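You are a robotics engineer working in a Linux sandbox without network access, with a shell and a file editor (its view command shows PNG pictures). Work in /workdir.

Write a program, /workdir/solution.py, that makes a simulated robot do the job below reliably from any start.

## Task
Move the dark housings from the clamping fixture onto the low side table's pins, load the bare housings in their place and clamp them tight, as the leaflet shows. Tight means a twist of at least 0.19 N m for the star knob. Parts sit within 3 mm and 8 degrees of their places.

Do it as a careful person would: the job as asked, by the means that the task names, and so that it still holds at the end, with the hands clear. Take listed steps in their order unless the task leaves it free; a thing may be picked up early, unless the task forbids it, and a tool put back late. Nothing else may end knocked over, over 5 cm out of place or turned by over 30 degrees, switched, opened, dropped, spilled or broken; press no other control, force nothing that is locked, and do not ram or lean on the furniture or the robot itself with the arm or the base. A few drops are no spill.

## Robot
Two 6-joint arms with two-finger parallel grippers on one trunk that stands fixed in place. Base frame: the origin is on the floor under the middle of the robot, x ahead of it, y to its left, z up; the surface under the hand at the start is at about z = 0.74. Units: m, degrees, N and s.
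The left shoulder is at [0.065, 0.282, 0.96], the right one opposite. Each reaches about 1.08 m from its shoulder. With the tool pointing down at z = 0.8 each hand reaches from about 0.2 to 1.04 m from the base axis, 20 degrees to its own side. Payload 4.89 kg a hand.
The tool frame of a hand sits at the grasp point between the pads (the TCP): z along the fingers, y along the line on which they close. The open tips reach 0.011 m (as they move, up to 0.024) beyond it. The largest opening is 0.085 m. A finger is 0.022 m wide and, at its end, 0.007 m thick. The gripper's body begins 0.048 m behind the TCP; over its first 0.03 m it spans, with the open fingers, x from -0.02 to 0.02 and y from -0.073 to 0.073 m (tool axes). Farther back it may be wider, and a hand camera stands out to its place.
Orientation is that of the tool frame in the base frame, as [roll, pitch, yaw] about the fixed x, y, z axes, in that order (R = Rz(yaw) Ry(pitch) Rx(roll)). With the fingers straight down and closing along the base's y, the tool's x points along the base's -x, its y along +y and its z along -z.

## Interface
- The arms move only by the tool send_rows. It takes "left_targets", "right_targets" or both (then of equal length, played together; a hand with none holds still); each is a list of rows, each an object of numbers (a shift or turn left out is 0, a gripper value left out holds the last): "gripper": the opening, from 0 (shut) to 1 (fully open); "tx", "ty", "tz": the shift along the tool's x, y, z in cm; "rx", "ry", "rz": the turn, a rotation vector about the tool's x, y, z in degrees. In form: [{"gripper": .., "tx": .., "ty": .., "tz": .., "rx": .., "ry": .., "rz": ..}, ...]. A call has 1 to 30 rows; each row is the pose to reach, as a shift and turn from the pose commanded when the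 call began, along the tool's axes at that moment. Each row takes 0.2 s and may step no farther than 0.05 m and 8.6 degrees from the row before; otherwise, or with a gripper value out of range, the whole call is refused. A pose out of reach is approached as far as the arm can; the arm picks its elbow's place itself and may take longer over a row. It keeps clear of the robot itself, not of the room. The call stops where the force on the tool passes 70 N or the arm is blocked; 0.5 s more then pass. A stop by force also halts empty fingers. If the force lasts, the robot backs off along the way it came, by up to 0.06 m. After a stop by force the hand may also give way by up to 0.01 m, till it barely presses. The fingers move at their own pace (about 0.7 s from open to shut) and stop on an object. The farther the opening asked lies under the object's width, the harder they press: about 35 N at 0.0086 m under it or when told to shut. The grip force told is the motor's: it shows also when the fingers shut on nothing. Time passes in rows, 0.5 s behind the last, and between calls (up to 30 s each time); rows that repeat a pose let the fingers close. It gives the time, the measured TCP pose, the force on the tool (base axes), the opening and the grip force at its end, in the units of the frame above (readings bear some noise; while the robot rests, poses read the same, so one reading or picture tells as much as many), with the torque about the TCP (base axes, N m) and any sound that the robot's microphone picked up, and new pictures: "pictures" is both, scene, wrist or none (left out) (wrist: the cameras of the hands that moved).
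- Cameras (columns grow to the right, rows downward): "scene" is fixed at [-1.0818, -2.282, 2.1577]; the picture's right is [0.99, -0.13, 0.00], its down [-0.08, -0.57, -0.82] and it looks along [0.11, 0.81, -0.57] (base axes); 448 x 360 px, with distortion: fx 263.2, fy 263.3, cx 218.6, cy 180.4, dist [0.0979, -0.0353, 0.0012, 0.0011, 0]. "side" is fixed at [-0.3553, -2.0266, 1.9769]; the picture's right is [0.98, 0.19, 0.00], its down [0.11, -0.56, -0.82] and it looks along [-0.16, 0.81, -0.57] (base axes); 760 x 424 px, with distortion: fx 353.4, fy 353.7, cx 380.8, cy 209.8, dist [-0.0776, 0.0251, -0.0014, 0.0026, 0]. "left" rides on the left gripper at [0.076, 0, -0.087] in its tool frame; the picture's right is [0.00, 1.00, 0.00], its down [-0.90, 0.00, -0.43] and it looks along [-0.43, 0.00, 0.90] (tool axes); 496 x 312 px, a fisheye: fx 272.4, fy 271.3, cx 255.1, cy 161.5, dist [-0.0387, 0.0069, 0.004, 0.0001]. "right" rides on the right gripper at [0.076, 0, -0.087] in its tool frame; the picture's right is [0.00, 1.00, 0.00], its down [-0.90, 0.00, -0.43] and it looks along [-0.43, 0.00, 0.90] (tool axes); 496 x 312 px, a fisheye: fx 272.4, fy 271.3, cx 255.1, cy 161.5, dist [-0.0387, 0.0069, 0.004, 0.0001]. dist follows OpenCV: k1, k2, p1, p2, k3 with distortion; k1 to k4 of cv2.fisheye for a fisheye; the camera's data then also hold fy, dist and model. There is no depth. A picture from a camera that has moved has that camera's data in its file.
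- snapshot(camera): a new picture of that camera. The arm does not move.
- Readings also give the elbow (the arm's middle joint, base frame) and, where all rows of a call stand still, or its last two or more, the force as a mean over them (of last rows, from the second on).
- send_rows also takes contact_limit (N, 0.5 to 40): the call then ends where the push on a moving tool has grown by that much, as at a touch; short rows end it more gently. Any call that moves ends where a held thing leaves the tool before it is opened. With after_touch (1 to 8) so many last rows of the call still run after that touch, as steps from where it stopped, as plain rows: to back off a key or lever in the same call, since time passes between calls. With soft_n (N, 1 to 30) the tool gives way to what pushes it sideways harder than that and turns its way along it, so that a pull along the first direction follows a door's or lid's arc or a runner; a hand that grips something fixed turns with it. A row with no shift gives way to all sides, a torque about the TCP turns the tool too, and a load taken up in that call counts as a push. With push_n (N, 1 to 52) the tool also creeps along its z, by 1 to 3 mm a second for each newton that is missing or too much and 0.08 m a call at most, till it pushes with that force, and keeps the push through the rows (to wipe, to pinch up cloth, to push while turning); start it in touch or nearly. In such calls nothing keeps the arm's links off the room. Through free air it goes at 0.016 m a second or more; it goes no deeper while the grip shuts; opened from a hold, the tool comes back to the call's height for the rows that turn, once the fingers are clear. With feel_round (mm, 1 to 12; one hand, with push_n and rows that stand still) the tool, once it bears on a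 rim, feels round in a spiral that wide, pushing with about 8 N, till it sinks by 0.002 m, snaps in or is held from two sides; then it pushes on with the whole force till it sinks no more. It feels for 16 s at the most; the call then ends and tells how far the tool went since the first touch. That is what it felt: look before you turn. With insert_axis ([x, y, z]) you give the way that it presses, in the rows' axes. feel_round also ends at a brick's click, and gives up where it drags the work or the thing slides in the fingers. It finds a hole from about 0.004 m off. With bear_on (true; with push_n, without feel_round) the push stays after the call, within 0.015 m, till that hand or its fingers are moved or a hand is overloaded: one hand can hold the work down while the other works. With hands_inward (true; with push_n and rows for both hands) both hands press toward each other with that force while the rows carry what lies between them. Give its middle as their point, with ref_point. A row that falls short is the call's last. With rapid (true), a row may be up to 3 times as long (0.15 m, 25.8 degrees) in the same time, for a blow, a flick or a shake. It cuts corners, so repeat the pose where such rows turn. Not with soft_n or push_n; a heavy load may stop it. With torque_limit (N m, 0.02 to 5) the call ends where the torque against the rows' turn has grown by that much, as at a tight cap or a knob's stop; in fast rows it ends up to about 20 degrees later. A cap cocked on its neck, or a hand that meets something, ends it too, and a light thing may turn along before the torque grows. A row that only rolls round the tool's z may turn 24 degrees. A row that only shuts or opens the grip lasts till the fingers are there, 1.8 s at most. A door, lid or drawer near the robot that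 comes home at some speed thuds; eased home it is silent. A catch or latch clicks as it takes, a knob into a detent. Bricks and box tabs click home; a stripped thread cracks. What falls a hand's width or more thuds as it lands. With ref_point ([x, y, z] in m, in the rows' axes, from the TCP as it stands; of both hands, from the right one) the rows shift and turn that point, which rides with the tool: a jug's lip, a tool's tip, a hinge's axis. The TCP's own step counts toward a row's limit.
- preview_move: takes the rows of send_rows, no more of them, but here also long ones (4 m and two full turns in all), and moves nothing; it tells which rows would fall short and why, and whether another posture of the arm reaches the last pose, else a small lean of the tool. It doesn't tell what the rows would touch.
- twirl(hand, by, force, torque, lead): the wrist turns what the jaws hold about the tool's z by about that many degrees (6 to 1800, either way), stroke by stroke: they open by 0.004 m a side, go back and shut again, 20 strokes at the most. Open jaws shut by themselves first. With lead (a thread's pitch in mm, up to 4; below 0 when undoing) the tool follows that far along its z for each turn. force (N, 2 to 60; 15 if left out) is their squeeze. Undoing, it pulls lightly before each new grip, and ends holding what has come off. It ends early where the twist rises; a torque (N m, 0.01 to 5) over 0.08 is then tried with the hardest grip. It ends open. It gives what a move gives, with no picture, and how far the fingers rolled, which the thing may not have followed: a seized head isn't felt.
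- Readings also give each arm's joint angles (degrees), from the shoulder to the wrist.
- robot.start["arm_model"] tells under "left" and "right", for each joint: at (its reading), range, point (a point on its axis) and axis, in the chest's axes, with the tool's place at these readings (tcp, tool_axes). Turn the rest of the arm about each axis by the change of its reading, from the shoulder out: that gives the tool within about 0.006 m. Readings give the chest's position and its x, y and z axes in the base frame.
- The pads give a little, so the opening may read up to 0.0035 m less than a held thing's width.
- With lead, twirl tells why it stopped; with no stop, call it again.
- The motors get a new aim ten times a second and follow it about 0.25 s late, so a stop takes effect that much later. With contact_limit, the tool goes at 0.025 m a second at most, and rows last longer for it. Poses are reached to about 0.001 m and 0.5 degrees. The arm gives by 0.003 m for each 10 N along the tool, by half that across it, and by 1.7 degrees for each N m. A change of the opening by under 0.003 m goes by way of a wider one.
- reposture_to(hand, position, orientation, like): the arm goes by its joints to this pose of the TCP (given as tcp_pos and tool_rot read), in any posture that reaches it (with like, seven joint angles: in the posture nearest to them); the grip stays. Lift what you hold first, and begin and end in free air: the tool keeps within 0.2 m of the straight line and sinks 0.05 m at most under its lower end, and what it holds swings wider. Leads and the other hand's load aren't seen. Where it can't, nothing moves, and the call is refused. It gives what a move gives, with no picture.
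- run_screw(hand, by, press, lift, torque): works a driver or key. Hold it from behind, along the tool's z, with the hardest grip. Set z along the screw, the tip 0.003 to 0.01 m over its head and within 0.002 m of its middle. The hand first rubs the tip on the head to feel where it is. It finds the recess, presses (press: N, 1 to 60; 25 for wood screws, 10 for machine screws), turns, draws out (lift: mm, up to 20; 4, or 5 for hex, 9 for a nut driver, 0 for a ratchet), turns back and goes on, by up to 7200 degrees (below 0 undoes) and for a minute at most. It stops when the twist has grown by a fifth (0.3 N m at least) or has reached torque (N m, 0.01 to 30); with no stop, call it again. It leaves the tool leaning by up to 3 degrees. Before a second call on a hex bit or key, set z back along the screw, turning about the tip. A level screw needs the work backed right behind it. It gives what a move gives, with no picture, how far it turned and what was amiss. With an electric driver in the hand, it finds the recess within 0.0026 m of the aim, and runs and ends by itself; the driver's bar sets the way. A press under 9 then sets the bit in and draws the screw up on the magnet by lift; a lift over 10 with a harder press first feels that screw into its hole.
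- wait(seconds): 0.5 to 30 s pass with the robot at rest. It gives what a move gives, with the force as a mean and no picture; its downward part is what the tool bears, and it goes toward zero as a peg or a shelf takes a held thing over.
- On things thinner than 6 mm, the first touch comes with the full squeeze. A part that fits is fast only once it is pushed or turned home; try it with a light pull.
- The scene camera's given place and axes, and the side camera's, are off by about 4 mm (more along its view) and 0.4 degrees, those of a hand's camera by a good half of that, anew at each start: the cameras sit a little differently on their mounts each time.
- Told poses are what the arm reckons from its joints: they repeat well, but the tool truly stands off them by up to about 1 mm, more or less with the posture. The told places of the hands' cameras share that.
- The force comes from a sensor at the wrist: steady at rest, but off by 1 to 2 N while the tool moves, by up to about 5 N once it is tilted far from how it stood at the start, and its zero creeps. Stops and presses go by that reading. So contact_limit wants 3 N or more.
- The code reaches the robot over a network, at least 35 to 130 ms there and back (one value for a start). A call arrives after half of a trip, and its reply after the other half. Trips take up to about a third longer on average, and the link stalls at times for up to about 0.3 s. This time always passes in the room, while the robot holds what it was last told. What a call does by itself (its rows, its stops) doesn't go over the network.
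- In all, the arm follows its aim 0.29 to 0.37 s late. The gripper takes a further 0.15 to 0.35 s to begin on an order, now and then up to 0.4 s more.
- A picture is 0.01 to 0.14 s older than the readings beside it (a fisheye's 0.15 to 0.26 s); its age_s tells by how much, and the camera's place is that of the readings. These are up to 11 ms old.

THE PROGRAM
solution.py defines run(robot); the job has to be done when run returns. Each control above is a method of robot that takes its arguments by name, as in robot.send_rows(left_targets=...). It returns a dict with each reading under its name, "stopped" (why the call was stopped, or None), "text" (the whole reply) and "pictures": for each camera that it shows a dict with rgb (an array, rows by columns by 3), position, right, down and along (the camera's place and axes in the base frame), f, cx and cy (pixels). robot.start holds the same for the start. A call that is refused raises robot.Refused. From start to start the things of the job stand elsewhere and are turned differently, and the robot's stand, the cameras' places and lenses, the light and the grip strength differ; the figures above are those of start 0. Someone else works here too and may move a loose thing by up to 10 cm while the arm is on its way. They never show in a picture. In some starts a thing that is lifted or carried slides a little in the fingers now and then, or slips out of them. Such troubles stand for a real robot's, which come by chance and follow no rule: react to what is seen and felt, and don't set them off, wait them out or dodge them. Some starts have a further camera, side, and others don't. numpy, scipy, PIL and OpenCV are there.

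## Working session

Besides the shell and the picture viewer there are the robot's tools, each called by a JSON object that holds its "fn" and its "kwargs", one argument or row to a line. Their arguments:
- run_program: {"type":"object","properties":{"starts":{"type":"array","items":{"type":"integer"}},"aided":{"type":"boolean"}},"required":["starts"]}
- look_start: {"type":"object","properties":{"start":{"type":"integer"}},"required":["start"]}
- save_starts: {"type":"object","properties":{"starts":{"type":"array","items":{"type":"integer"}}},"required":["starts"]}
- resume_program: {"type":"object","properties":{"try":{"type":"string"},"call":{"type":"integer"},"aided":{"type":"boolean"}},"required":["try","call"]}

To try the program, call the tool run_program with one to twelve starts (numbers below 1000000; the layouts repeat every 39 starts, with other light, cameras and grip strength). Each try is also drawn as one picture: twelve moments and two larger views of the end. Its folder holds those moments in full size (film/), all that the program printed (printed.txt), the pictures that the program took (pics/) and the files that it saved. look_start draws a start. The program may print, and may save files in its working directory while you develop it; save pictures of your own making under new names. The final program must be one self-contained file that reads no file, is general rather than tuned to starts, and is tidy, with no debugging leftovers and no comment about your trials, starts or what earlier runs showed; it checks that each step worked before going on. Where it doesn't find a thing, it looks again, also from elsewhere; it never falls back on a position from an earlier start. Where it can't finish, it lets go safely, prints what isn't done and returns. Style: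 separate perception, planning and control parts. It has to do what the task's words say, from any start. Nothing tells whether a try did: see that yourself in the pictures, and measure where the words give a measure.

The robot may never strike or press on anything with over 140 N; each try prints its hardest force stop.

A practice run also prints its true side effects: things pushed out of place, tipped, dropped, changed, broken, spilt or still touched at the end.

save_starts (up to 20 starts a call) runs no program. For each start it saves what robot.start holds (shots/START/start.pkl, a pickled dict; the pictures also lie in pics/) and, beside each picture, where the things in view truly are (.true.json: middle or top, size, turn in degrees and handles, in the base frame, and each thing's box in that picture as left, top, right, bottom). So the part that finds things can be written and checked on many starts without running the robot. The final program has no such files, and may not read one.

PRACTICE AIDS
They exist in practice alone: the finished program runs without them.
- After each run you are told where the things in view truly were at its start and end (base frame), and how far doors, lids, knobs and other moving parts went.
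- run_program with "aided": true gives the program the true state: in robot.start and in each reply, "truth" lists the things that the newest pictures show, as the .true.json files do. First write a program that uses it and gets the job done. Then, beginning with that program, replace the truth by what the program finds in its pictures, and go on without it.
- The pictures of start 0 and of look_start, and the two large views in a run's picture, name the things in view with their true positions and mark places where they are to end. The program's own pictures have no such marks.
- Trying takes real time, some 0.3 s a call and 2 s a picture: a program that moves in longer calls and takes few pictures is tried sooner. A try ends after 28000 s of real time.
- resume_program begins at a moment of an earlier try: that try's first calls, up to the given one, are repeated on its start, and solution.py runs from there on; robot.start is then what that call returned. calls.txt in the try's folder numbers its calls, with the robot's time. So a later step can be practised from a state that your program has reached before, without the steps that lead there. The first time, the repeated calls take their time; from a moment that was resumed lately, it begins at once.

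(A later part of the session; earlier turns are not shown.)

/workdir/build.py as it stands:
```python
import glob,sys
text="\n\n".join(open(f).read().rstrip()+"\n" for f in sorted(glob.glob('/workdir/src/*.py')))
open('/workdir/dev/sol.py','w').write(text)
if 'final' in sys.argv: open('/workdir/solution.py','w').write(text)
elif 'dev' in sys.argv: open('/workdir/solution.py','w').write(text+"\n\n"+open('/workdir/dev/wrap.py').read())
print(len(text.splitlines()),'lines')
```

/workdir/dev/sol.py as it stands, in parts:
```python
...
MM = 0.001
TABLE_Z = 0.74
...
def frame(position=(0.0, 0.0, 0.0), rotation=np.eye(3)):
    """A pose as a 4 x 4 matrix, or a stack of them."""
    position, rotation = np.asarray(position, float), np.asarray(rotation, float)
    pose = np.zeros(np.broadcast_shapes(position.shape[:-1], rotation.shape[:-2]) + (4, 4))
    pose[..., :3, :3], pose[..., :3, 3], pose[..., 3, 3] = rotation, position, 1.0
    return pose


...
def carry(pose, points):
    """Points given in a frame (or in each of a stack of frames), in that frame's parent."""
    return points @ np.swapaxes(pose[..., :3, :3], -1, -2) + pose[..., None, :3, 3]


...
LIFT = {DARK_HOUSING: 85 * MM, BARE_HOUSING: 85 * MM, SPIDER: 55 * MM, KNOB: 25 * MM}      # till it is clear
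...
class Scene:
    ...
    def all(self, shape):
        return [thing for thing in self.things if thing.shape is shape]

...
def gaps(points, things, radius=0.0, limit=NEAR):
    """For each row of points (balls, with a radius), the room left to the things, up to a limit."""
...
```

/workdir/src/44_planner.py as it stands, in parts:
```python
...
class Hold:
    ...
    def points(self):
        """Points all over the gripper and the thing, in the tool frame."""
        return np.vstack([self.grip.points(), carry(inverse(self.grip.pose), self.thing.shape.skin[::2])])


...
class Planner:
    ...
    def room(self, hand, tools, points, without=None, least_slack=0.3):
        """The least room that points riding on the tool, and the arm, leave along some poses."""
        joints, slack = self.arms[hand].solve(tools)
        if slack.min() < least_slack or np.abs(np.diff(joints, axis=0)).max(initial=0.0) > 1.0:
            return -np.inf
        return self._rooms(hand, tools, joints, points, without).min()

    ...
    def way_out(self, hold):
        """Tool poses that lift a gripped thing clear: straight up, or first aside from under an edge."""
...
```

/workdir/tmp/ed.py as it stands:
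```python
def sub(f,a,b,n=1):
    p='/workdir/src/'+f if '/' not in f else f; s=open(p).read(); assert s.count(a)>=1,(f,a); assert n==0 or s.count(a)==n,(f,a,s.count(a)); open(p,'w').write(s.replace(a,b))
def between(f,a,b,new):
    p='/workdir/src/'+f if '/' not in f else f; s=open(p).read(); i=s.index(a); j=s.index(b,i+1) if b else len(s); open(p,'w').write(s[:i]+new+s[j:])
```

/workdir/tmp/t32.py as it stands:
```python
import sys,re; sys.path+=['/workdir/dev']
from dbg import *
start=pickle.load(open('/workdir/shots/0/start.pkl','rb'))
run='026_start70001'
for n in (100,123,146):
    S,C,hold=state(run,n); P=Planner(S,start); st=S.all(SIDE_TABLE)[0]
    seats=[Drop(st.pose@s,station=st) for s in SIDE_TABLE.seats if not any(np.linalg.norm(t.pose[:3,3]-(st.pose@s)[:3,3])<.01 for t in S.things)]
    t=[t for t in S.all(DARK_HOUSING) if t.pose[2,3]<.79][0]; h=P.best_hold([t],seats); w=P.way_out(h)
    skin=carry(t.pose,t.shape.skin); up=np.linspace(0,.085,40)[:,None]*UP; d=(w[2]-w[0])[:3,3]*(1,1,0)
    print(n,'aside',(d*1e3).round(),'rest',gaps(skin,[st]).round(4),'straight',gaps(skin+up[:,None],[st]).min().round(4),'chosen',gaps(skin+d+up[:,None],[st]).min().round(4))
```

```bash
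cd /workdir; python3 - <<'E'
import sys; sys.path.insert(0,'tmp')
from ed import *
between('44_planner.py','    def way_out(self, hold):','    def best_drop','''    def way_out(self, hold):
        """Tool poses that lift a gripped thing clear: straight up, or first aside from an edge that it would graze."""
        asides = [(0.0, 0.0)] + [(far * np.cos(way), far * np.sin(way)) for far in (12 * MM, 25 * MM, 40 * MM)
                                 for way in np.radians(np.arange(0, 360, 45))]
        skin, others = carry(hold.thing.pose, hold.thing.shape.skin), self.scene.others(hold.thing)
        least = [min(gaps(skin, [other]), 3 * MM) - 1.5 * MM for other in others]
        may_slide, narrow_way = skin[:, 2].min() < TABLE_Z + 3 * MM, None
        for aside in asides:
            way = np.array([(0, 0, 0), (0, 0, 3 * MM), (*aside, 3 * MM), (*aside, 85 * MM)])
            moves = np.vstack([np.linspace(start, end, 2 + int(np.linalg.norm(end - start) / (4 * MM)))
                               for start, end in zip(way, way[1:])])
            if (all(gaps(skin + moves[:, None], [other]).min() > room for other, room in zip(others, least))
                    and self.room(hold.hand, frame(moves[::3]) @ hold.tool, hold.grip.points(), hold.thing) > MM):
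                tools = frame([*way[:-1], (*aside, LIFT[hold.thing.shape])]) @ hold.tool
                if not may_slide or gaps(skin + moves[moves[:, 2] > 8 * MM, None], others).min() > 4 * MM:
                    return tools
                narrow_way = tools if narrow_way is None else narrow_way
        return narrow_way

''')
E
python3 build.py; export OMP_NUM_THREADS=1 OPENBLAS_NUM_THREADS=1; python3 tmp/t32.py; (python3 tmp/t9.py 1015 1016 1017 1021 1022 1029 1030 1033 > tmp/o1 2>&1 & python3 tmp/t9.py 1035 1037 1044 1048 22 24 4 5 > tmp/o2 2>&1; wait); cat tmp/o1 tmp/o2 | grep "moves\|STUCK\|aside [1-9]" | cut -c1-190; awk 'length>120{print FILENAME": "FNR}' src/*.py
```

```text
1949 lines
100 aside [ 0. 12.  0.] rest 0.0006 straight 0.0006 chosen 0.0042
123 aside [-8.  8.  0.] rest 0.0002 straight 0.0002 chosen 0.0087
146 aside [ 0. 12.  0.] rest 0.0002 straight 0.0002 chosen 0.004
1015 10 moves 12s
1016 10 moves 13s
1017 11 moves 7s
1021 10 moves 11s
1022 11 moves 9s
1029 13 moves 12s
    dark housing  (0.8177 -0.3455 0.7673) yaw   88.0 lean 92.8 right yaw-60 tilt75 z55 sp22 lean19->19 cost 26.3 RELAY  (0.4700 -0.4200 0.7673) yaw  148.0 lean 92.8 aside 12  2.2s
    bare housing  (0.9501  0.0161 0.7820) yaw  -65.0 lean  0.0 left yaw-15 tilt30 z84 sp22 lean30->30 cost 9.8 seat aside 12  2.3s
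1030 10 moves 8s
1033 11 moves 8s
1035 9 moves 11s
    STUCK dark housing ['dark housing  (0.4745 -0.1228 0.7665) yaw   73.7 lean 91.4']
1037 14 moves 11s
1044 11 moves 9s
1048 10 moves 7s
22 13 moves 12s
24 12 moves 10s
    dark housing  (0.4211 -0.2686 0.7663) yaw  -54.9 lean 90.8 left yaw120 tilt75 z44 sp22 lean18->75 cost 21.0 RELAY  (0.4100  0.1200 0.7820) yaw  -60.0 lean  0.0 aside 12  1.7s
4 12 moves 12s
5 12 moves 10s
```

```bash
cd /workdir; ls; md5sum solution.py final_v1.py; diff -r src src_bak8 | head -60
```

```text
build.py
dev
final_v1.py
pics
runs
shots
solution.py
src
src_bak6
src_bak7
src_bak8
start0
tmp
db7b12d6f4d62bf8221c1b8c77ab9aae  solution.py
db7b12d6f4d62bf8221c1b8c77ab9aae  final_v1.py
diff -r src/44_planner.py src_bak8/44_planner.py
115c115
<         """Tool poses that lift a gripped thing clear: straight up, or first aside from an edge that it would graze."""
---
>         """Tool poses that lift a gripped thing clear: straight up, or first aside from under an edge."""
120d119
<         may_slide, narrow_way = skin[:, 2].min() < TABLE_Z + 3 * MM, None
127,131c126,127
<                 tools = frame([*way[:-1], (*aside, LIFT[hold.thing.shape])]) @ hold.tool
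<                 if not may_slide or gaps(skin + moves[moves[:, 2] > 8 * MM, None], others).min() > 4 * MM:
<                     return tools
<                 narrow_way = tools if narrow_way is None else narrow_way
<         return narrow_way
---
>                 return frame([*way[:-1], (*aside, LIFT[hold.thing.shape])]) @ hold.tool
>         return None
```

```bash
cd /workdir; python3 build.py final; cp solution.py final_v2.py; md5sum solution.py; wc solution.py; diff final_v1.py final_v2.py; python3 -c "import ast;ast.parse(open('solution.py').read())"
```

```text
1949 lines
bb039865e45299396d50995002763a93  solution.py
 1949 11285 95795 solution.py
1263c1263
<         """Tool poses that lift a gripped thing clear: straight up, or first aside from under an edge."""
---
>         """Tool poses that lift a gripped thing clear: straight up, or first aside from an edge that it would graze."""
1267a1268
>         may_slide, narrow_way = skin[:, 2].min() < TABLE_Z + 3 * MM, None
1274,1275c1275,1279
<                 return frame([*way[:-1], (*aside, LIFT[hold.thing.shape])]) @ hold.tool
<         return None
---
>                 tools = frame([*way[:-1], (*aside, LIFT[hold.thing.shape])]) @ hold.tool
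>                 if not may_slide or gaps(skin + moves[moves[:, 2] > 8 * MM, None], others).min() > 4 * MM:
>                     return tools
>                 narrow_way = tools if narrow_way is None else narrow_way
>         return narrow_way
```

{"fn": "run_program", "kwargs": {
  "starts": [70013,70014,70015,70016,70017,70018,70019,70020,70021,70022,70023,70024]
}}

```text
start 70013: the program ran to its end; ended at 952 s after 362 calls; force stops 0; side effects: none; picture: runs/027_start70013/film.png
truly, at the start (base frame, m): small bare housing middle [0.421, -0.013, 0.782], turned 89.0 degrees; small dark housing middle [0.465, -0.098, 0.766], turned 108.0 degrees; small bare housing middle [0.767, -0.126, 0.782], turned 175.0 degrees; small dark housing middle [0.774, -0.229, 0.782], turned -95.0 degrees; small bare housing middle [0.835, 0.155, 0.782], turned -86.0 degrees; small dark housing middle [0.74, 0.109, 0.782], turned -81.0 degrees; small bare housing middle [0.554, 0.126, 0.782], turned -4.0 degrees; small dark housing middle [0.478, -0.229, 0.782], turned -19.0 degrees; clamp spider middle [0.592, 0.308, 0.75], turned 10.0 degrees; star knob middle [0.775, -0.626, 0.75], turned 34.0 degrees
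truly, at the end (base frame, m): small bare housing middle [0.575, -0.098, 0.808], turned 90.0 degrees; small dark housing middle [0.597, -0.375, 0.851], turned -90.0 degrees; small bare housing middle [0.575, -0.202, 0.808], turned -90.0 degrees; small dark housing middle [0.693, -0.375, 0.851], turned -90.0 degrees; small bare housing middle [0.675, -0.098, 0.808], turned 90.0 degrees; small dark housing middle [0.693, -0.493, 0.851], turned -90.0 degrees; small bare housing middle [0.675, -0.202, 0.808], turned -90.0 degrees; small dark housing middle [0.597, -0.493, 0.851], turned -89.0 degrees; clamp spider middle [0.625, -0.15, 0.86], turned -90.0 degrees; star knob middle [0.625, -0.15, 0.88], turned 90.0 degrees
Trouble: the right hand didn't get through: stopped in row 10 (right hand): the held thing left the tool; the commanded pose is now the measured one.
Done: all parts are seated, and the star knob has borne a twist of 0.38 N m.

start 70014: the program ran to its end; ended at 849 s after 306 calls; force stops 0; side effects: none; picture: runs/027_start70014/film.png
truly, at the start (base frame, m): small bare housing middle [0.85, -0.085, 0.782], turned 87.0 degrees; small dark housing middle [0.713, 0.035, 0.782], turned 178.0 degrees; small bare housing middle [0.881, 0.016, 0.782], turned -4.0 degrees; small dark housing middle [0.884, -0.354, 0.782], turned -54.0 degrees; small bare housing middle [0.572, -0.11, 0.782], turned 33.0 degrees; small dark housing middle [0.91, -0.232, 0.782], turned -88.0 degrees; small bare housing middle [0.847, 0.127, 0.782], turned -44.0 degrees; small dark housing middle [0.724, -0.313, 0.796], turned -94.0 degrees; clamp spider middle [0.533, 0.156, 0.75], turned 27.0 degrees; star knob middle [0.643, -0.726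, 0.75], turned 145.0 degrees
truly, at the end (base frame, m): small bare housing middle [0.775, -0.198, 0.808], turned 90.0 degrees; small dark housing middle [0.793, -0.475, 0.851], turned -90.0 degrees; small bare housing middle [0.775, -0.302, 0.808], turned -90.0 degrees; small dark housing middle [0.697, -0.593, 0.851], turned -90.0 degrees; small bare housing middle [0.675, -0.302, 0.808], turned -90.0 degrees; small dark housing middle [0.793, -0.593, 0.851], turned -90.0 degrees; small bare housing middle [0.675, -0.198, 0.808], turned 90.0 degrees; small dark housing middle [0.697, -0.475, 0.851], turned -90.0 degrees; clamp spider middle [0.725, -0.25, 0.86], turned 0.0 degrees; star knob middle [0.725, -0.25, 0.88], turned -130.0 degrees
Done: all parts are seated, and the star knob has borne a twist of 0.38 N m.

start 70015: the program ran to its end; ended at 822 s after 303 calls; force stops 0; side effects: none; picture: runs/027_start70015/film.png
truly, at the start (base frame, m): small bare housing middle [0.388, -0.04, 0.782], turned -80.0 degrees; small dark housing middle [0.543, 0.027, 0.782], turned -94.0 degrees; small bare housing middle [0.858, 0.094, 0.782], turned -23.0 degrees; small dark housing middle [0.737, -0.146, 0.782], turned -50.0 degrees; small bare housing middle [0.695, 0.069, 0.782], turned 179.0 degrees; small dark housing middle [0.425, -0.201, 0.782], turned -139.0 degrees; small bare housing middle [0.531, 0.187, 0.782], turned 107.0 degrees; small dark housing middle [0.74, -0.388, 0.782], turned -149.0 degrees; clamp spider middle [0.697, 0.208, 0.75], turned -177.0 degrees; star knob middle [0.755, -0.535, 0.75], turned 25.0 degrees
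truly, at the end (base frame, m): small bare housing middle [0.525, -0.202, 0.808], turned -90.0 degrees; small dark housing middle [0.643, -0.493, 0.851], turned -90.0 degrees; small bare housing middle [0.525, -0.098, 0.808], turned 90.0 degrees; small dark housing middle [0.643, -0.375, 0.851], turned -90.0 degrees; small bare housing middle [0.625, -0.202, 0.808], turned -90.0 degrees; small dark housing middle [0.547, -0.493, 0.851], turned -90.0 degrees; small bare housing middle [0.625, -0.098, 0.808], turned 90.0 degrees; small dark housing middle [0.547, -0.375, 0.851], turned -90.0 degrees; clamp spider middle [0.575, -0.15, 0.86], turned 180.0 degrees; star knob middle [0.575, -0.15, 0.88], turned 100.0 degrees
Done: all parts are seated, and the star knob has borne a twist of 0.38 N m.

start 70016: the program ran to its end; ended at 944 s after 344 calls; force stops 0; side effects: none; picture: runs/027_start70016/film.png
truly, at the start (base frame, m): small bare housing middle [0.57, 0.011, 0.782], turned -162.0 degrees; small dark housing middle [0.432, -0.11, 0.782], turned 5.0 degrees; small bare housing middle [0.828, 0.045, 0.782], turned -97.0 degrees; small dark housing middle [0.719, -0.073, 0.782], turned -137.0 degrees; small bare housing middle [0.548, -0.097, 0.782], turned -21.0 degrees; small dark housing middle [0.491, 0.109, 0.782], turned 1.0 degrees; small bare housing middle [0.702, -0.24, 0.782], turned -98.0 degrees; small dark housing middle [0.44, -0.217, 0.782], turned -122.0 degrees; clamp spider middle [0.748, 0.221, 0.75], turned -147.0 degrees; star knob middle [0.47, -0.503, 0.75], turned -63.0 degrees
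truly, at the end (base frame, m): small bare housing middle [0.625, -0.198, 0.808], turned 90.0 degrees; small dark housing middle [0.547, -0.475, 0.851], turned -90.0 degrees; small bare housing middle [0.525, -0.198, 0.808], turned 90.0 degrees; small dark housing middle [0.547, -0.593, 0.851], turned -90.0 degrees; small bare housing middle [0.525, -0.302, 0.808], turned -90.0 degrees; small dark housing middle [0.643, -0.475, 0.851], turned -90.0 degrees; small bare housing middle [0.625, -0.302, 0.808], turned -90.0 degrees; small dark housing middle [0.643, -0.593, 0.851], turned -90.0 degrees; clamp spider middle [0.575, -0.25, 0.86], turned -180.0 degrees; star knob middle [0.575, -0.25, 0.88], turned 15.0 degrees
Trouble: no grip on the star knob is free.
Done: all parts are seated, and the star knob has borne a twist of 0.38 N m.

start 70017: the program ran to its end; ended at 838 s after 311 calls; force stops 0; side effects: none; picture: runs/027_start70017/film.png
truly, at the start (base frame, m): small bare housing middle [0.68, -0.066, 0.782], turned 13.0 degrees; small dark housing middle [0.573, -0.355, 0.796], turned 1.0 degrees; small bare housing middle [0.799, 0.03, 0.782], turned -103.0 degrees; small dark housing middle [0.731, -0.227, 0.782], turned -71.0 degrees; small bare housing middle [0.444, -0.076, 0.782], turned -165.0 degrees; small dark housing middle [0.438, -0.203, 0.782], turned 118.0 degrees; small bare housing middle [0.406, 0.155, 0.782], turned 17.0 degrees; small dark housing middle [0.709, -0.353, 0.782], turned 87.0 degrees; clamp spider middle [0.747, 0.221, 0.75], turned 3.0 degrees; star knob middle [0.515, -0.743, 0.75], turned 175.0 degrees; leaflet middle [0.911, -0.331, 0.873], turned -93.0 degrees
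truly, at the end (base frame, m): small bare housing middle [0.525, -0.198, 0.808], turned 90.0 degrees; small dark housing middle [0.547, -0.475, 0.851], turned -90.0 degrees; small bare housing middle [0.625, -0.198, 0.808], turned 90.0 degrees; small dark housing middle [0.643, -0.475, 0.851], turned -90.0 degrees; small bare housing middle [0.625, -0.302, 0.808], turned -90.0 degrees; small dark housing middle [0.643, -0.593, 0.851], turned -90.0 degrees; small bare housing middle [0.525, -0.302, 0.808], turned -90.0 degrees; small dark housing middle [0.547, -0.593, 0.851], turned -90.0 degrees; clamp spider middle [0.575, -0.25, 0.86], turned -1.0 degrees; star knob middle [0.575, -0.25, 0.88], turned -140.0 degrees
Done: all parts are seated, and the star knob has borne a twist of 0.38 N m.

start 70018: the program ran to its end; ended at 843 s after 310 calls; force stops 0; side effects: none; picture: runs/027_start70018/film.png
truly, at the start (base frame, m): small bare housing middle [0.824, -0.02, 0.782], turned -33.0 degrees; small dark housing middle [0.531, -0.26, 0.782], turned -11.0 degrees; small bare housing middle [0.742, 0.127, 0.782], turned 36.0 degrees; small dark housing middle [0.657, -0.028, 0.782], turned 132.0 degrees; small bare housing middle [0.599, 0.151, 0.782], turned 124.0 degrees; small dark housing middle [0.549, -0.064, 0.782], turned -112.0 degrees; small bare housing middle [0.813, -0.234, 0.782], turned 86.0 degrees; small dark housing middle [0.539, -0.374, 0.782], turned 169.0 degrees; clamp spider middle [0.779, 0.301, 0.75], turned 20.0 degrees; star knob middle [0.776, -0.673, 0.75], turned -47.0 degrees
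truly, at the end (base frame, m): small bare housing middle [0.725, -0.252, 0.808], turned -90.0 degrees; small dark housing middle [0.647, -0.543, 0.851], turned -90.0 degrees; small bare housing middle [0.625, -0.252, 0.808], turned -90.0 degrees; small dark housing middle [0.647, -0.425, 0.851], turned -90.0 degrees; small bare housing middle [0.625, -0.148, 0.808], turned 90.0 degrees; small dark housing middle [0.743, -0.425, 0.851], turned -90.0 degrees; small bare housing middle [0.725, -0.148, 0.808], turned 90.0 degrees; small dark housing middle [0.743, -0.543, 0.851], turned -90.0 degrees; clamp spider middle [0.675, -0.2, 0.86], turned 0.0 degrees; star knob middle [0.675, -0.2, 0.88], turned -40.0 degrees
Done: all parts are seated, and the star knob has borne a twist of 0.38 N m.

start 70019: the program ran to its end; ended at 845 s after 313 calls; force stops 0; side effects: none; picture: runs/027_start70019/film.png
truly, at the start (base frame, m): small bare housing middle [0.87, 0.253, 0.782], turned 179.0 degrees; small dark housing middle [0.549, -0.36, 0.782], turned -117.0 degrees; small bare housing middle [0.596, 0.146, 0.782], turned 170.0 degrees; small dark housing middle [0.863, -0.166, 0.782], turned -77.0 degrees; small bare housing middle [0.748, 0.089, 0.782], turned 101.0 degrees; small dark housing middle [0.546, -0.09, 0.788], turned -93.0 degrees; small bare housing middle [0.527, 0.023, 0.782], turned -21.0 degrees; small dark housing middle [0.542, -0.253, 0.79], turned 5.0 degrees; clamp spider middle [0.683, 0.316, 0.75], turned -56.0 degrees; star knob middle [0.622, -0.6, 0.75], turned 162.0 degrees
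truly, at the end (base frame, m): small bare housing middle [0.625, -0.202, 0.808], turned -90.0 degrees; small dark housing middle [0.647, -0.493, 0.851], turned -90.0 degrees; small bare housing middle [0.625, -0.098, 0.808], turned 90.0 degrees; small dark housing middle [0.743, -0.493, 0.851], turned -90.0 degrees; small bare housing middle [0.725, -0.098, 0.808], turned 90.0 degrees; small dark housing middle [0.743, -0.375, 0.851], turned -90.0 degrees; small bare housing middle [0.725, -0.202, 0.808], turned -90.0 degrees; small dark housing middle [0.647, -0.375, 0.851], turned -90.0 degrees; clamp spider middle [0.675, -0.15, 0.86], turned -89.0 degrees; star knob middle [0.675, -0.15, 0.88], turned -120.0 degrees
Done: all parts are seated, and the star knob has borne a twist of 0.38 N m.

start 70020: the program ran to its end; ended at 1081 s after 414 calls; force stops 0; side effects: none; picture: runs/027_start70020/film.png
truly, at the start (base frame, m): small bare housing middle [0.573, 0.012, 0.782], turned 95.0 degrees; small dark housing middle [0.82, -0.038, 0.782], turned 157.0 degrees; small bare housing middle [0.951, 0.015, 0.782], turned -66.0 degrees; small dark housing middle [0.817, -0.347, 0.766], turned 88.0 degrees; small bare housing middle [0.682, -0.018, 0.782], turned 99.0 degrees; small dark housing middle [0.549, -0.47, 0.782], turned -114.0 degrees; small bare housing middle [0.821, -0.178, 0.782], turned -147.0 degrees; small dark housing middle [0.548, -0.279, 0.79], turned 0.0 degrees; clamp spider middle [0.818, 0.189, 0.75], turned -82.0 degrees; star knob middle [0.846, -0.693, 0.75], turned -28.0 degrees
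truly, at the end (base frame, m): small bare housing middle [0.625, -0.198, 0.808], turned 90.0 degrees; small dark housing middle [0.743, -0.475, 0.851], turned -90.0 degrees; small bare housing middle [0.625, -0.302, 0.808], turned -90.0 degrees; small dark housing middle [0.743, -0.593, 0.851], turned -90.0 degrees; small bare housing middle [0.725, -0.198, 0.808], turned 90.0 degrees; small dark housing middle [0.647, -0.475, 0.851], turned -90.0 degrees; small bare housing middle [0.725, -0.302, 0.808], turned -89.0 degrees; small dark housing middle [0.647, -0.593, 0.851], turned -90.0 degrees; clamp spider middle [0.675, -0.25, 0.86], turned -90.0 degrees; star knob middle [0.675, -0.25, 0.88], turned 30.0 degrees
Trouble: the dark housing has slipped out.
Trouble: the left hand didn't get through: stopped in row 9 (left hand): the held thing left the tool; the commanded pose is now the measured one.
Done: all parts are seated, and the star knob has borne a twist of 0.38 N m.

start 70021: the program ran to its end; ended at 851 s after 315 calls; force stops 0; side effects: none; picture: runs/027_start70021/film.png
truly, at the start (base frame, m): small bare housing middle [0.742, -0.032, 0.782], turned -94.0 degrees; small dark housing middle [0.474, 0.069, 0.782], turned 72.0 degrees; small bare housing middle [0.787, 0.137, 0.782], turned -69.0 degrees; small dark housing middle [0.44, -0.182, 0.782], turned -109.0 degrees; small bare housing middle [0.666, 0.111, 0.782], turned 9.0 degrees; small dark housing middle [0.525, -0.048, 0.808], turned 90.0 degrees; small bare housing middle [0.449, 0.202, 0.782], turned -101.0 degrees; small dark housing middle [0.564, -0.209, 0.796], turned -87.0 degrees; clamp spider middle [0.733, 0.298, 0.75], turned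 28.0 degrees; star knob middle [0.746, -0.34, 0.75], turned -38.0 degrees
truly, at the end (base frame, m): small bare housing middle [0.625, -0.152, 0.808], turned -90.0 degrees; small dark housing middle [0.547, -0.443, 0.851], turned -90.0 degrees; small bare housing middle [0.625, -0.048, 0.808], turned 90.0 degrees; small dark housing middle [0.643, -0.325, 0.851], turned -90.0 degrees; small bare housing middle [0.525, -0.048, 0.808], turned 90.0 degrees; small dark housing middle [0.547, -0.325, 0.851], turned -90.0 degrees; small bare housing middle [0.525, -0.152, 0.808], turned -90.0 degrees; small dark housing middle [0.643, -0.443, 0.851], turned -90.0 degrees; clamp spider middle [0.575, -0.1, 0.86], turned 0.0 degrees; star knob middle [0.575, -0.1, 0.88], turned -20.0 degrees
Done: all parts are seated, and the star knob has borne a twist of 0.38 N m.

start 70022: the program ran to its end; ended at 945 s after 364 calls; force stops 0; side effects: none; picture: runs/027_start70022/film.png
truly, at the start (base frame, m): small bare housing middle [0.771, -0.062, 0.782], turned 12.0 degrees; small dark housing middle [0.777, -0.241, 0.782], turned 2.0 degrees; small bare housing middle [0.749, 0.181, 0.782], turned -165.0 degrees; small dark housing middle [0.781, -0.469, 0.782], turned -139.0 degrees; small bare housing middle [0.576, -0.078, 0.782], turned 175.0 degrees; small dark housing middle [0.482, -0.197, 0.782], turned 13.0 degrees; small bare housing middle [0.618, 0.032, 0.782], turned -173.0 degrees; small dark housing middle [0.761, -0.386, 0.788], turned -3.0 degrees; clamp spider middle [0.517, 0.178, 0.75], turned 142.0 degrees; star knob middle [0.674, -0.681, 0.75], turned 170.0 degrees
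truly, at the end (base frame, m): small bare housing middle [0.575, -0.302, 0.808], turned -90.0 degrees; small dark housing middle [0.597, -0.593, 0.851], turned -90.0 degrees; small bare housing middle [0.675, -0.302, 0.808], turned -90.0 degrees; small dark housing middle [0.693, -0.475, 0.851], turned -90.0 degrees; small bare housing middle [0.675, -0.198, 0.808], turned 90.0 degrees; small dark housing middle [0.597, -0.475, 0.851], turned -90.0 degrees; small bare housing middle [0.575, -0.198, 0.808], turned 90.0 degrees; small dark housing middle [0.693, -0.593, 0.851], turned -90.0 degrees; clamp spider middle [0.625, -0.25, 0.86], turned 90.0 degrees; star knob middle [0.625, -0.25, 0.88], turned -90.0 degrees
Trouble: the right hand didn't get through: stopped in row 9 (right hand): the held thing left the tool; the commanded pose is now the measured one.
Trouble: no grip on the star knob is free.
Done: all parts are seated, and the star knob has borne a twist of 0.38 N m.

start 70023: the program ran to its end; ended at 873 s after 324 calls; force stops 0; side effects: none; picture: runs/027_start70023/film.png
truly, at the start (base frame, m): small bare housing middle [0.89, 0.031, 0.782], turned 16.0 degrees; small dark housing middle [0.604, -0.365, 0.782], turned -165.0 degrees; small bare housing middle [0.836, 0.166, 0.782], turned 176.0 degrees; small dark housing middle [0.889, -0.287, 0.782], turned -66.0 degrees; small bare housing middle [0.866, -0.116, 0.782], turned -45.0 degrees; small dark housing middle [0.581, -0.229, 0.782], turned 165.0 degrees; small bare housing middle [0.567, 0.009, 0.782], turned -147.0 degrees; small dark housing middle [0.723, -0.25, 0.796], turned -156.0 degrees; clamp spider middle [0.638, 0.216, 0.75], turned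 -6.0 degrees; star knob middle [0.597, -0.66, 0.75], turned -133.0 degrees
truly, at the end (base frame, m): small bare housing middle [0.675, -0.202, 0.808], turned -90.0 degrees; small dark housing middle [0.697, -0.375, 0.851], turned -90.0 degrees; small bare housing middle [0.675, -0.098, 0.808], turned 90.0 degrees; small dark housing middle [0.697, -0.493, 0.851], turned -90.0 degrees; small bare housing middle [0.775, -0.202, 0.808], turned -90.0 degrees; small dark housing middle [0.793, -0.493, 0.851], turned -90.0 degrees; small bare housing middle [0.775, -0.098, 0.808], turned 90.0 degrees; small dark housing middle [0.793, -0.375, 0.851], turned -90.0 degrees; clamp spider middle [0.725, -0.15, 0.86], turned 0.0 degrees; star knob middle [0.725, -0.15, 0.88], turned -110.0 degrees
Trouble: the dark housing isn't where it was expected.
Done: all parts are seated, and the star knob has borne a twist of 0.38 N m.

start 70024: the program ran to its end; ended at 912 s after 337 calls; force stops 0; side effects: none; picture: runs/027_start70024/film.png
truly, at the start (base frame, m): small bare housing middle [0.784, 0.034, 0.782], turned -18.0 degrees; small dark housing middle [0.725, -0.098, 0.808], turned 90.0 degrees; small bare housing middle [0.496, 0.253, 0.782], turned 75.0 degrees; small dark housing middle [0.823, -0.283, 0.782], turned 161.0 degrees; small bare housing middle [0.496, -0.005, 0.782], turned -36.0 degrees; small dark housing middle [0.849, -0.097, 0.782], turned -179.0 degrees; small bare housing middle [0.654, 0.133, 0.782], turned -39.0 degrees; small dark housing middle [0.519, -0.31, 0.766], turned -79.0 degrees; clamp spider middle [0.753, 0.295, 0.75], turned -46.0 degrees; star knob middle [0.504, -0.574, 0.75], turned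 63.0 degrees
truly, at the end (base frame, m): small bare housing middle [0.725, -0.098, 0.808], turned 90.0 degrees; small dark housing middle [0.647, -0.493, 0.851], turned -90.0 degrees; small bare housing middle [0.625, -0.098, 0.808], turned 90.0 degrees; small dark housing middle [0.743, -0.493, 0.851], turned -90.0 degrees; small bare housing middle [0.625, -0.202, 0.808], turned -90.0 degrees; small dark housing middle [0.743, -0.375, 0.851], turned -90.0 degrees; small bare housing middle [0.725, -0.202, 0.808], turned -90.0 degrees; small dark housing middle [0.647, -0.375, 0.851], turned -90.0 degrees; clamp spider middle [0.675, -0.15, 0.86], turned -90.0 degrees; star knob middle [0.675, -0.15, 0.88], turned 60.0 degrees
Done: all parts are seated, and the star knob has borne a twist of 0.38 N m.
```

```bash
cd /workdir; md5sum solution.py final_v2.py; for d in runs/027_*; do echo "$d: $(tr '\n' '|' < $d/printed.txt | cut -c1-330)"; done
```

```text
bb039865e45299396d50995002763a93  solution.py
bb039865e45299396d50995002763a93  final_v2.py
runs/027_start70013: Trouble: the right hand didn't get through: stopped in row 10 (right hand): the held thing left the tool; the commanded pose is now the measured one.|Done: all parts are seated, and the star knob has borne a twist of 0.38 N m.|
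runs/027_start70014: Done: all parts are seated, and the star knob has borne a twist of 0.38 N m.|
runs/027_start70015: Done: all parts are seated, and the star knob has borne a twist of 0.38 N m.|
runs/027_start70016: Trouble: no grip on the star knob is free.|Done: all parts are seated, and the star knob has borne a twist of 0.38 N m.|
runs/027_start70017: Done: all parts are seated, and the star knob has borne a twist of 0.38 N m.|
runs/027_start70018: Done: all parts are seated, and the star knob has borne a twist of 0.38 N m.|
runs/027_start70019: Done: all parts are seated, and the star knob has borne a twist of 0.38 N m.|
runs/027_start70020: Trouble: the dark housing has slipped out.|Trouble: the left hand didn't get through: stopped in row 9 (left hand): the held thing left the tool; the commanded pose is now the measured one.|Done: all parts are seated, and the star knob has borne a twist of 0.38 N m.|
runs/027_start70021: Done: all parts are seated, and the star knob has borne a twist of 0.38 N m.|
runs/027_start70022: Trouble: the right hand didn't get through: stopped in row 9 (right hand): the held thing left the tool; the commanded pose is now the measured one.|Trouble: no grip on the star knob is free.|Done: all parts are seated, and the star knob has borne a twist of 0.38 N m.|
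runs/027_start70023: Trouble: the dark housing isn't where it was expected.|Done: all parts are seated, and the star knob has borne a twist of 0.38 N m.|
runs/027_start70024: Done: all parts are seated, and the star knob has borne a twist of 0.38 N m.|
```

View /workdir/runs/027_start70020/film.png

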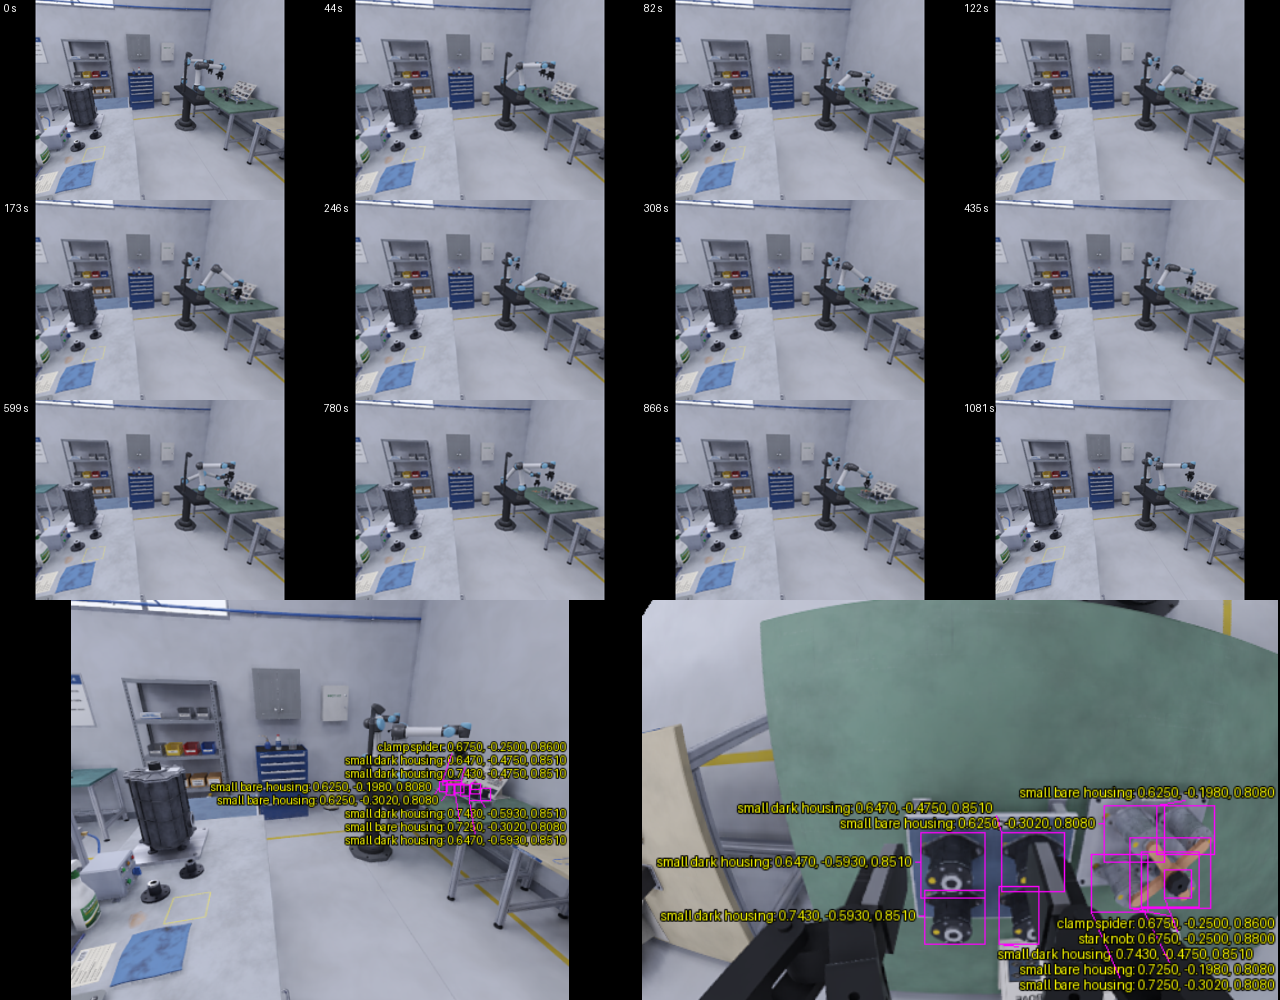

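```bash
cd /workdir; ls runs/027_start70022 | head; grep -n "left the tool" runs/027_start700{13,20,22}/calls.txt | cut -c1-260; head -5 runs/027_start70022/calls.txt | cut -c1-200
```

```text
calls.txt
film
film.png
pics
printed.txt
solution.py
1 3.0 s send_rows
2 6.2 s send_rows
3 7.0 s send_rows
4 10.8 s send_rows
5 11.6 s send_rows
```

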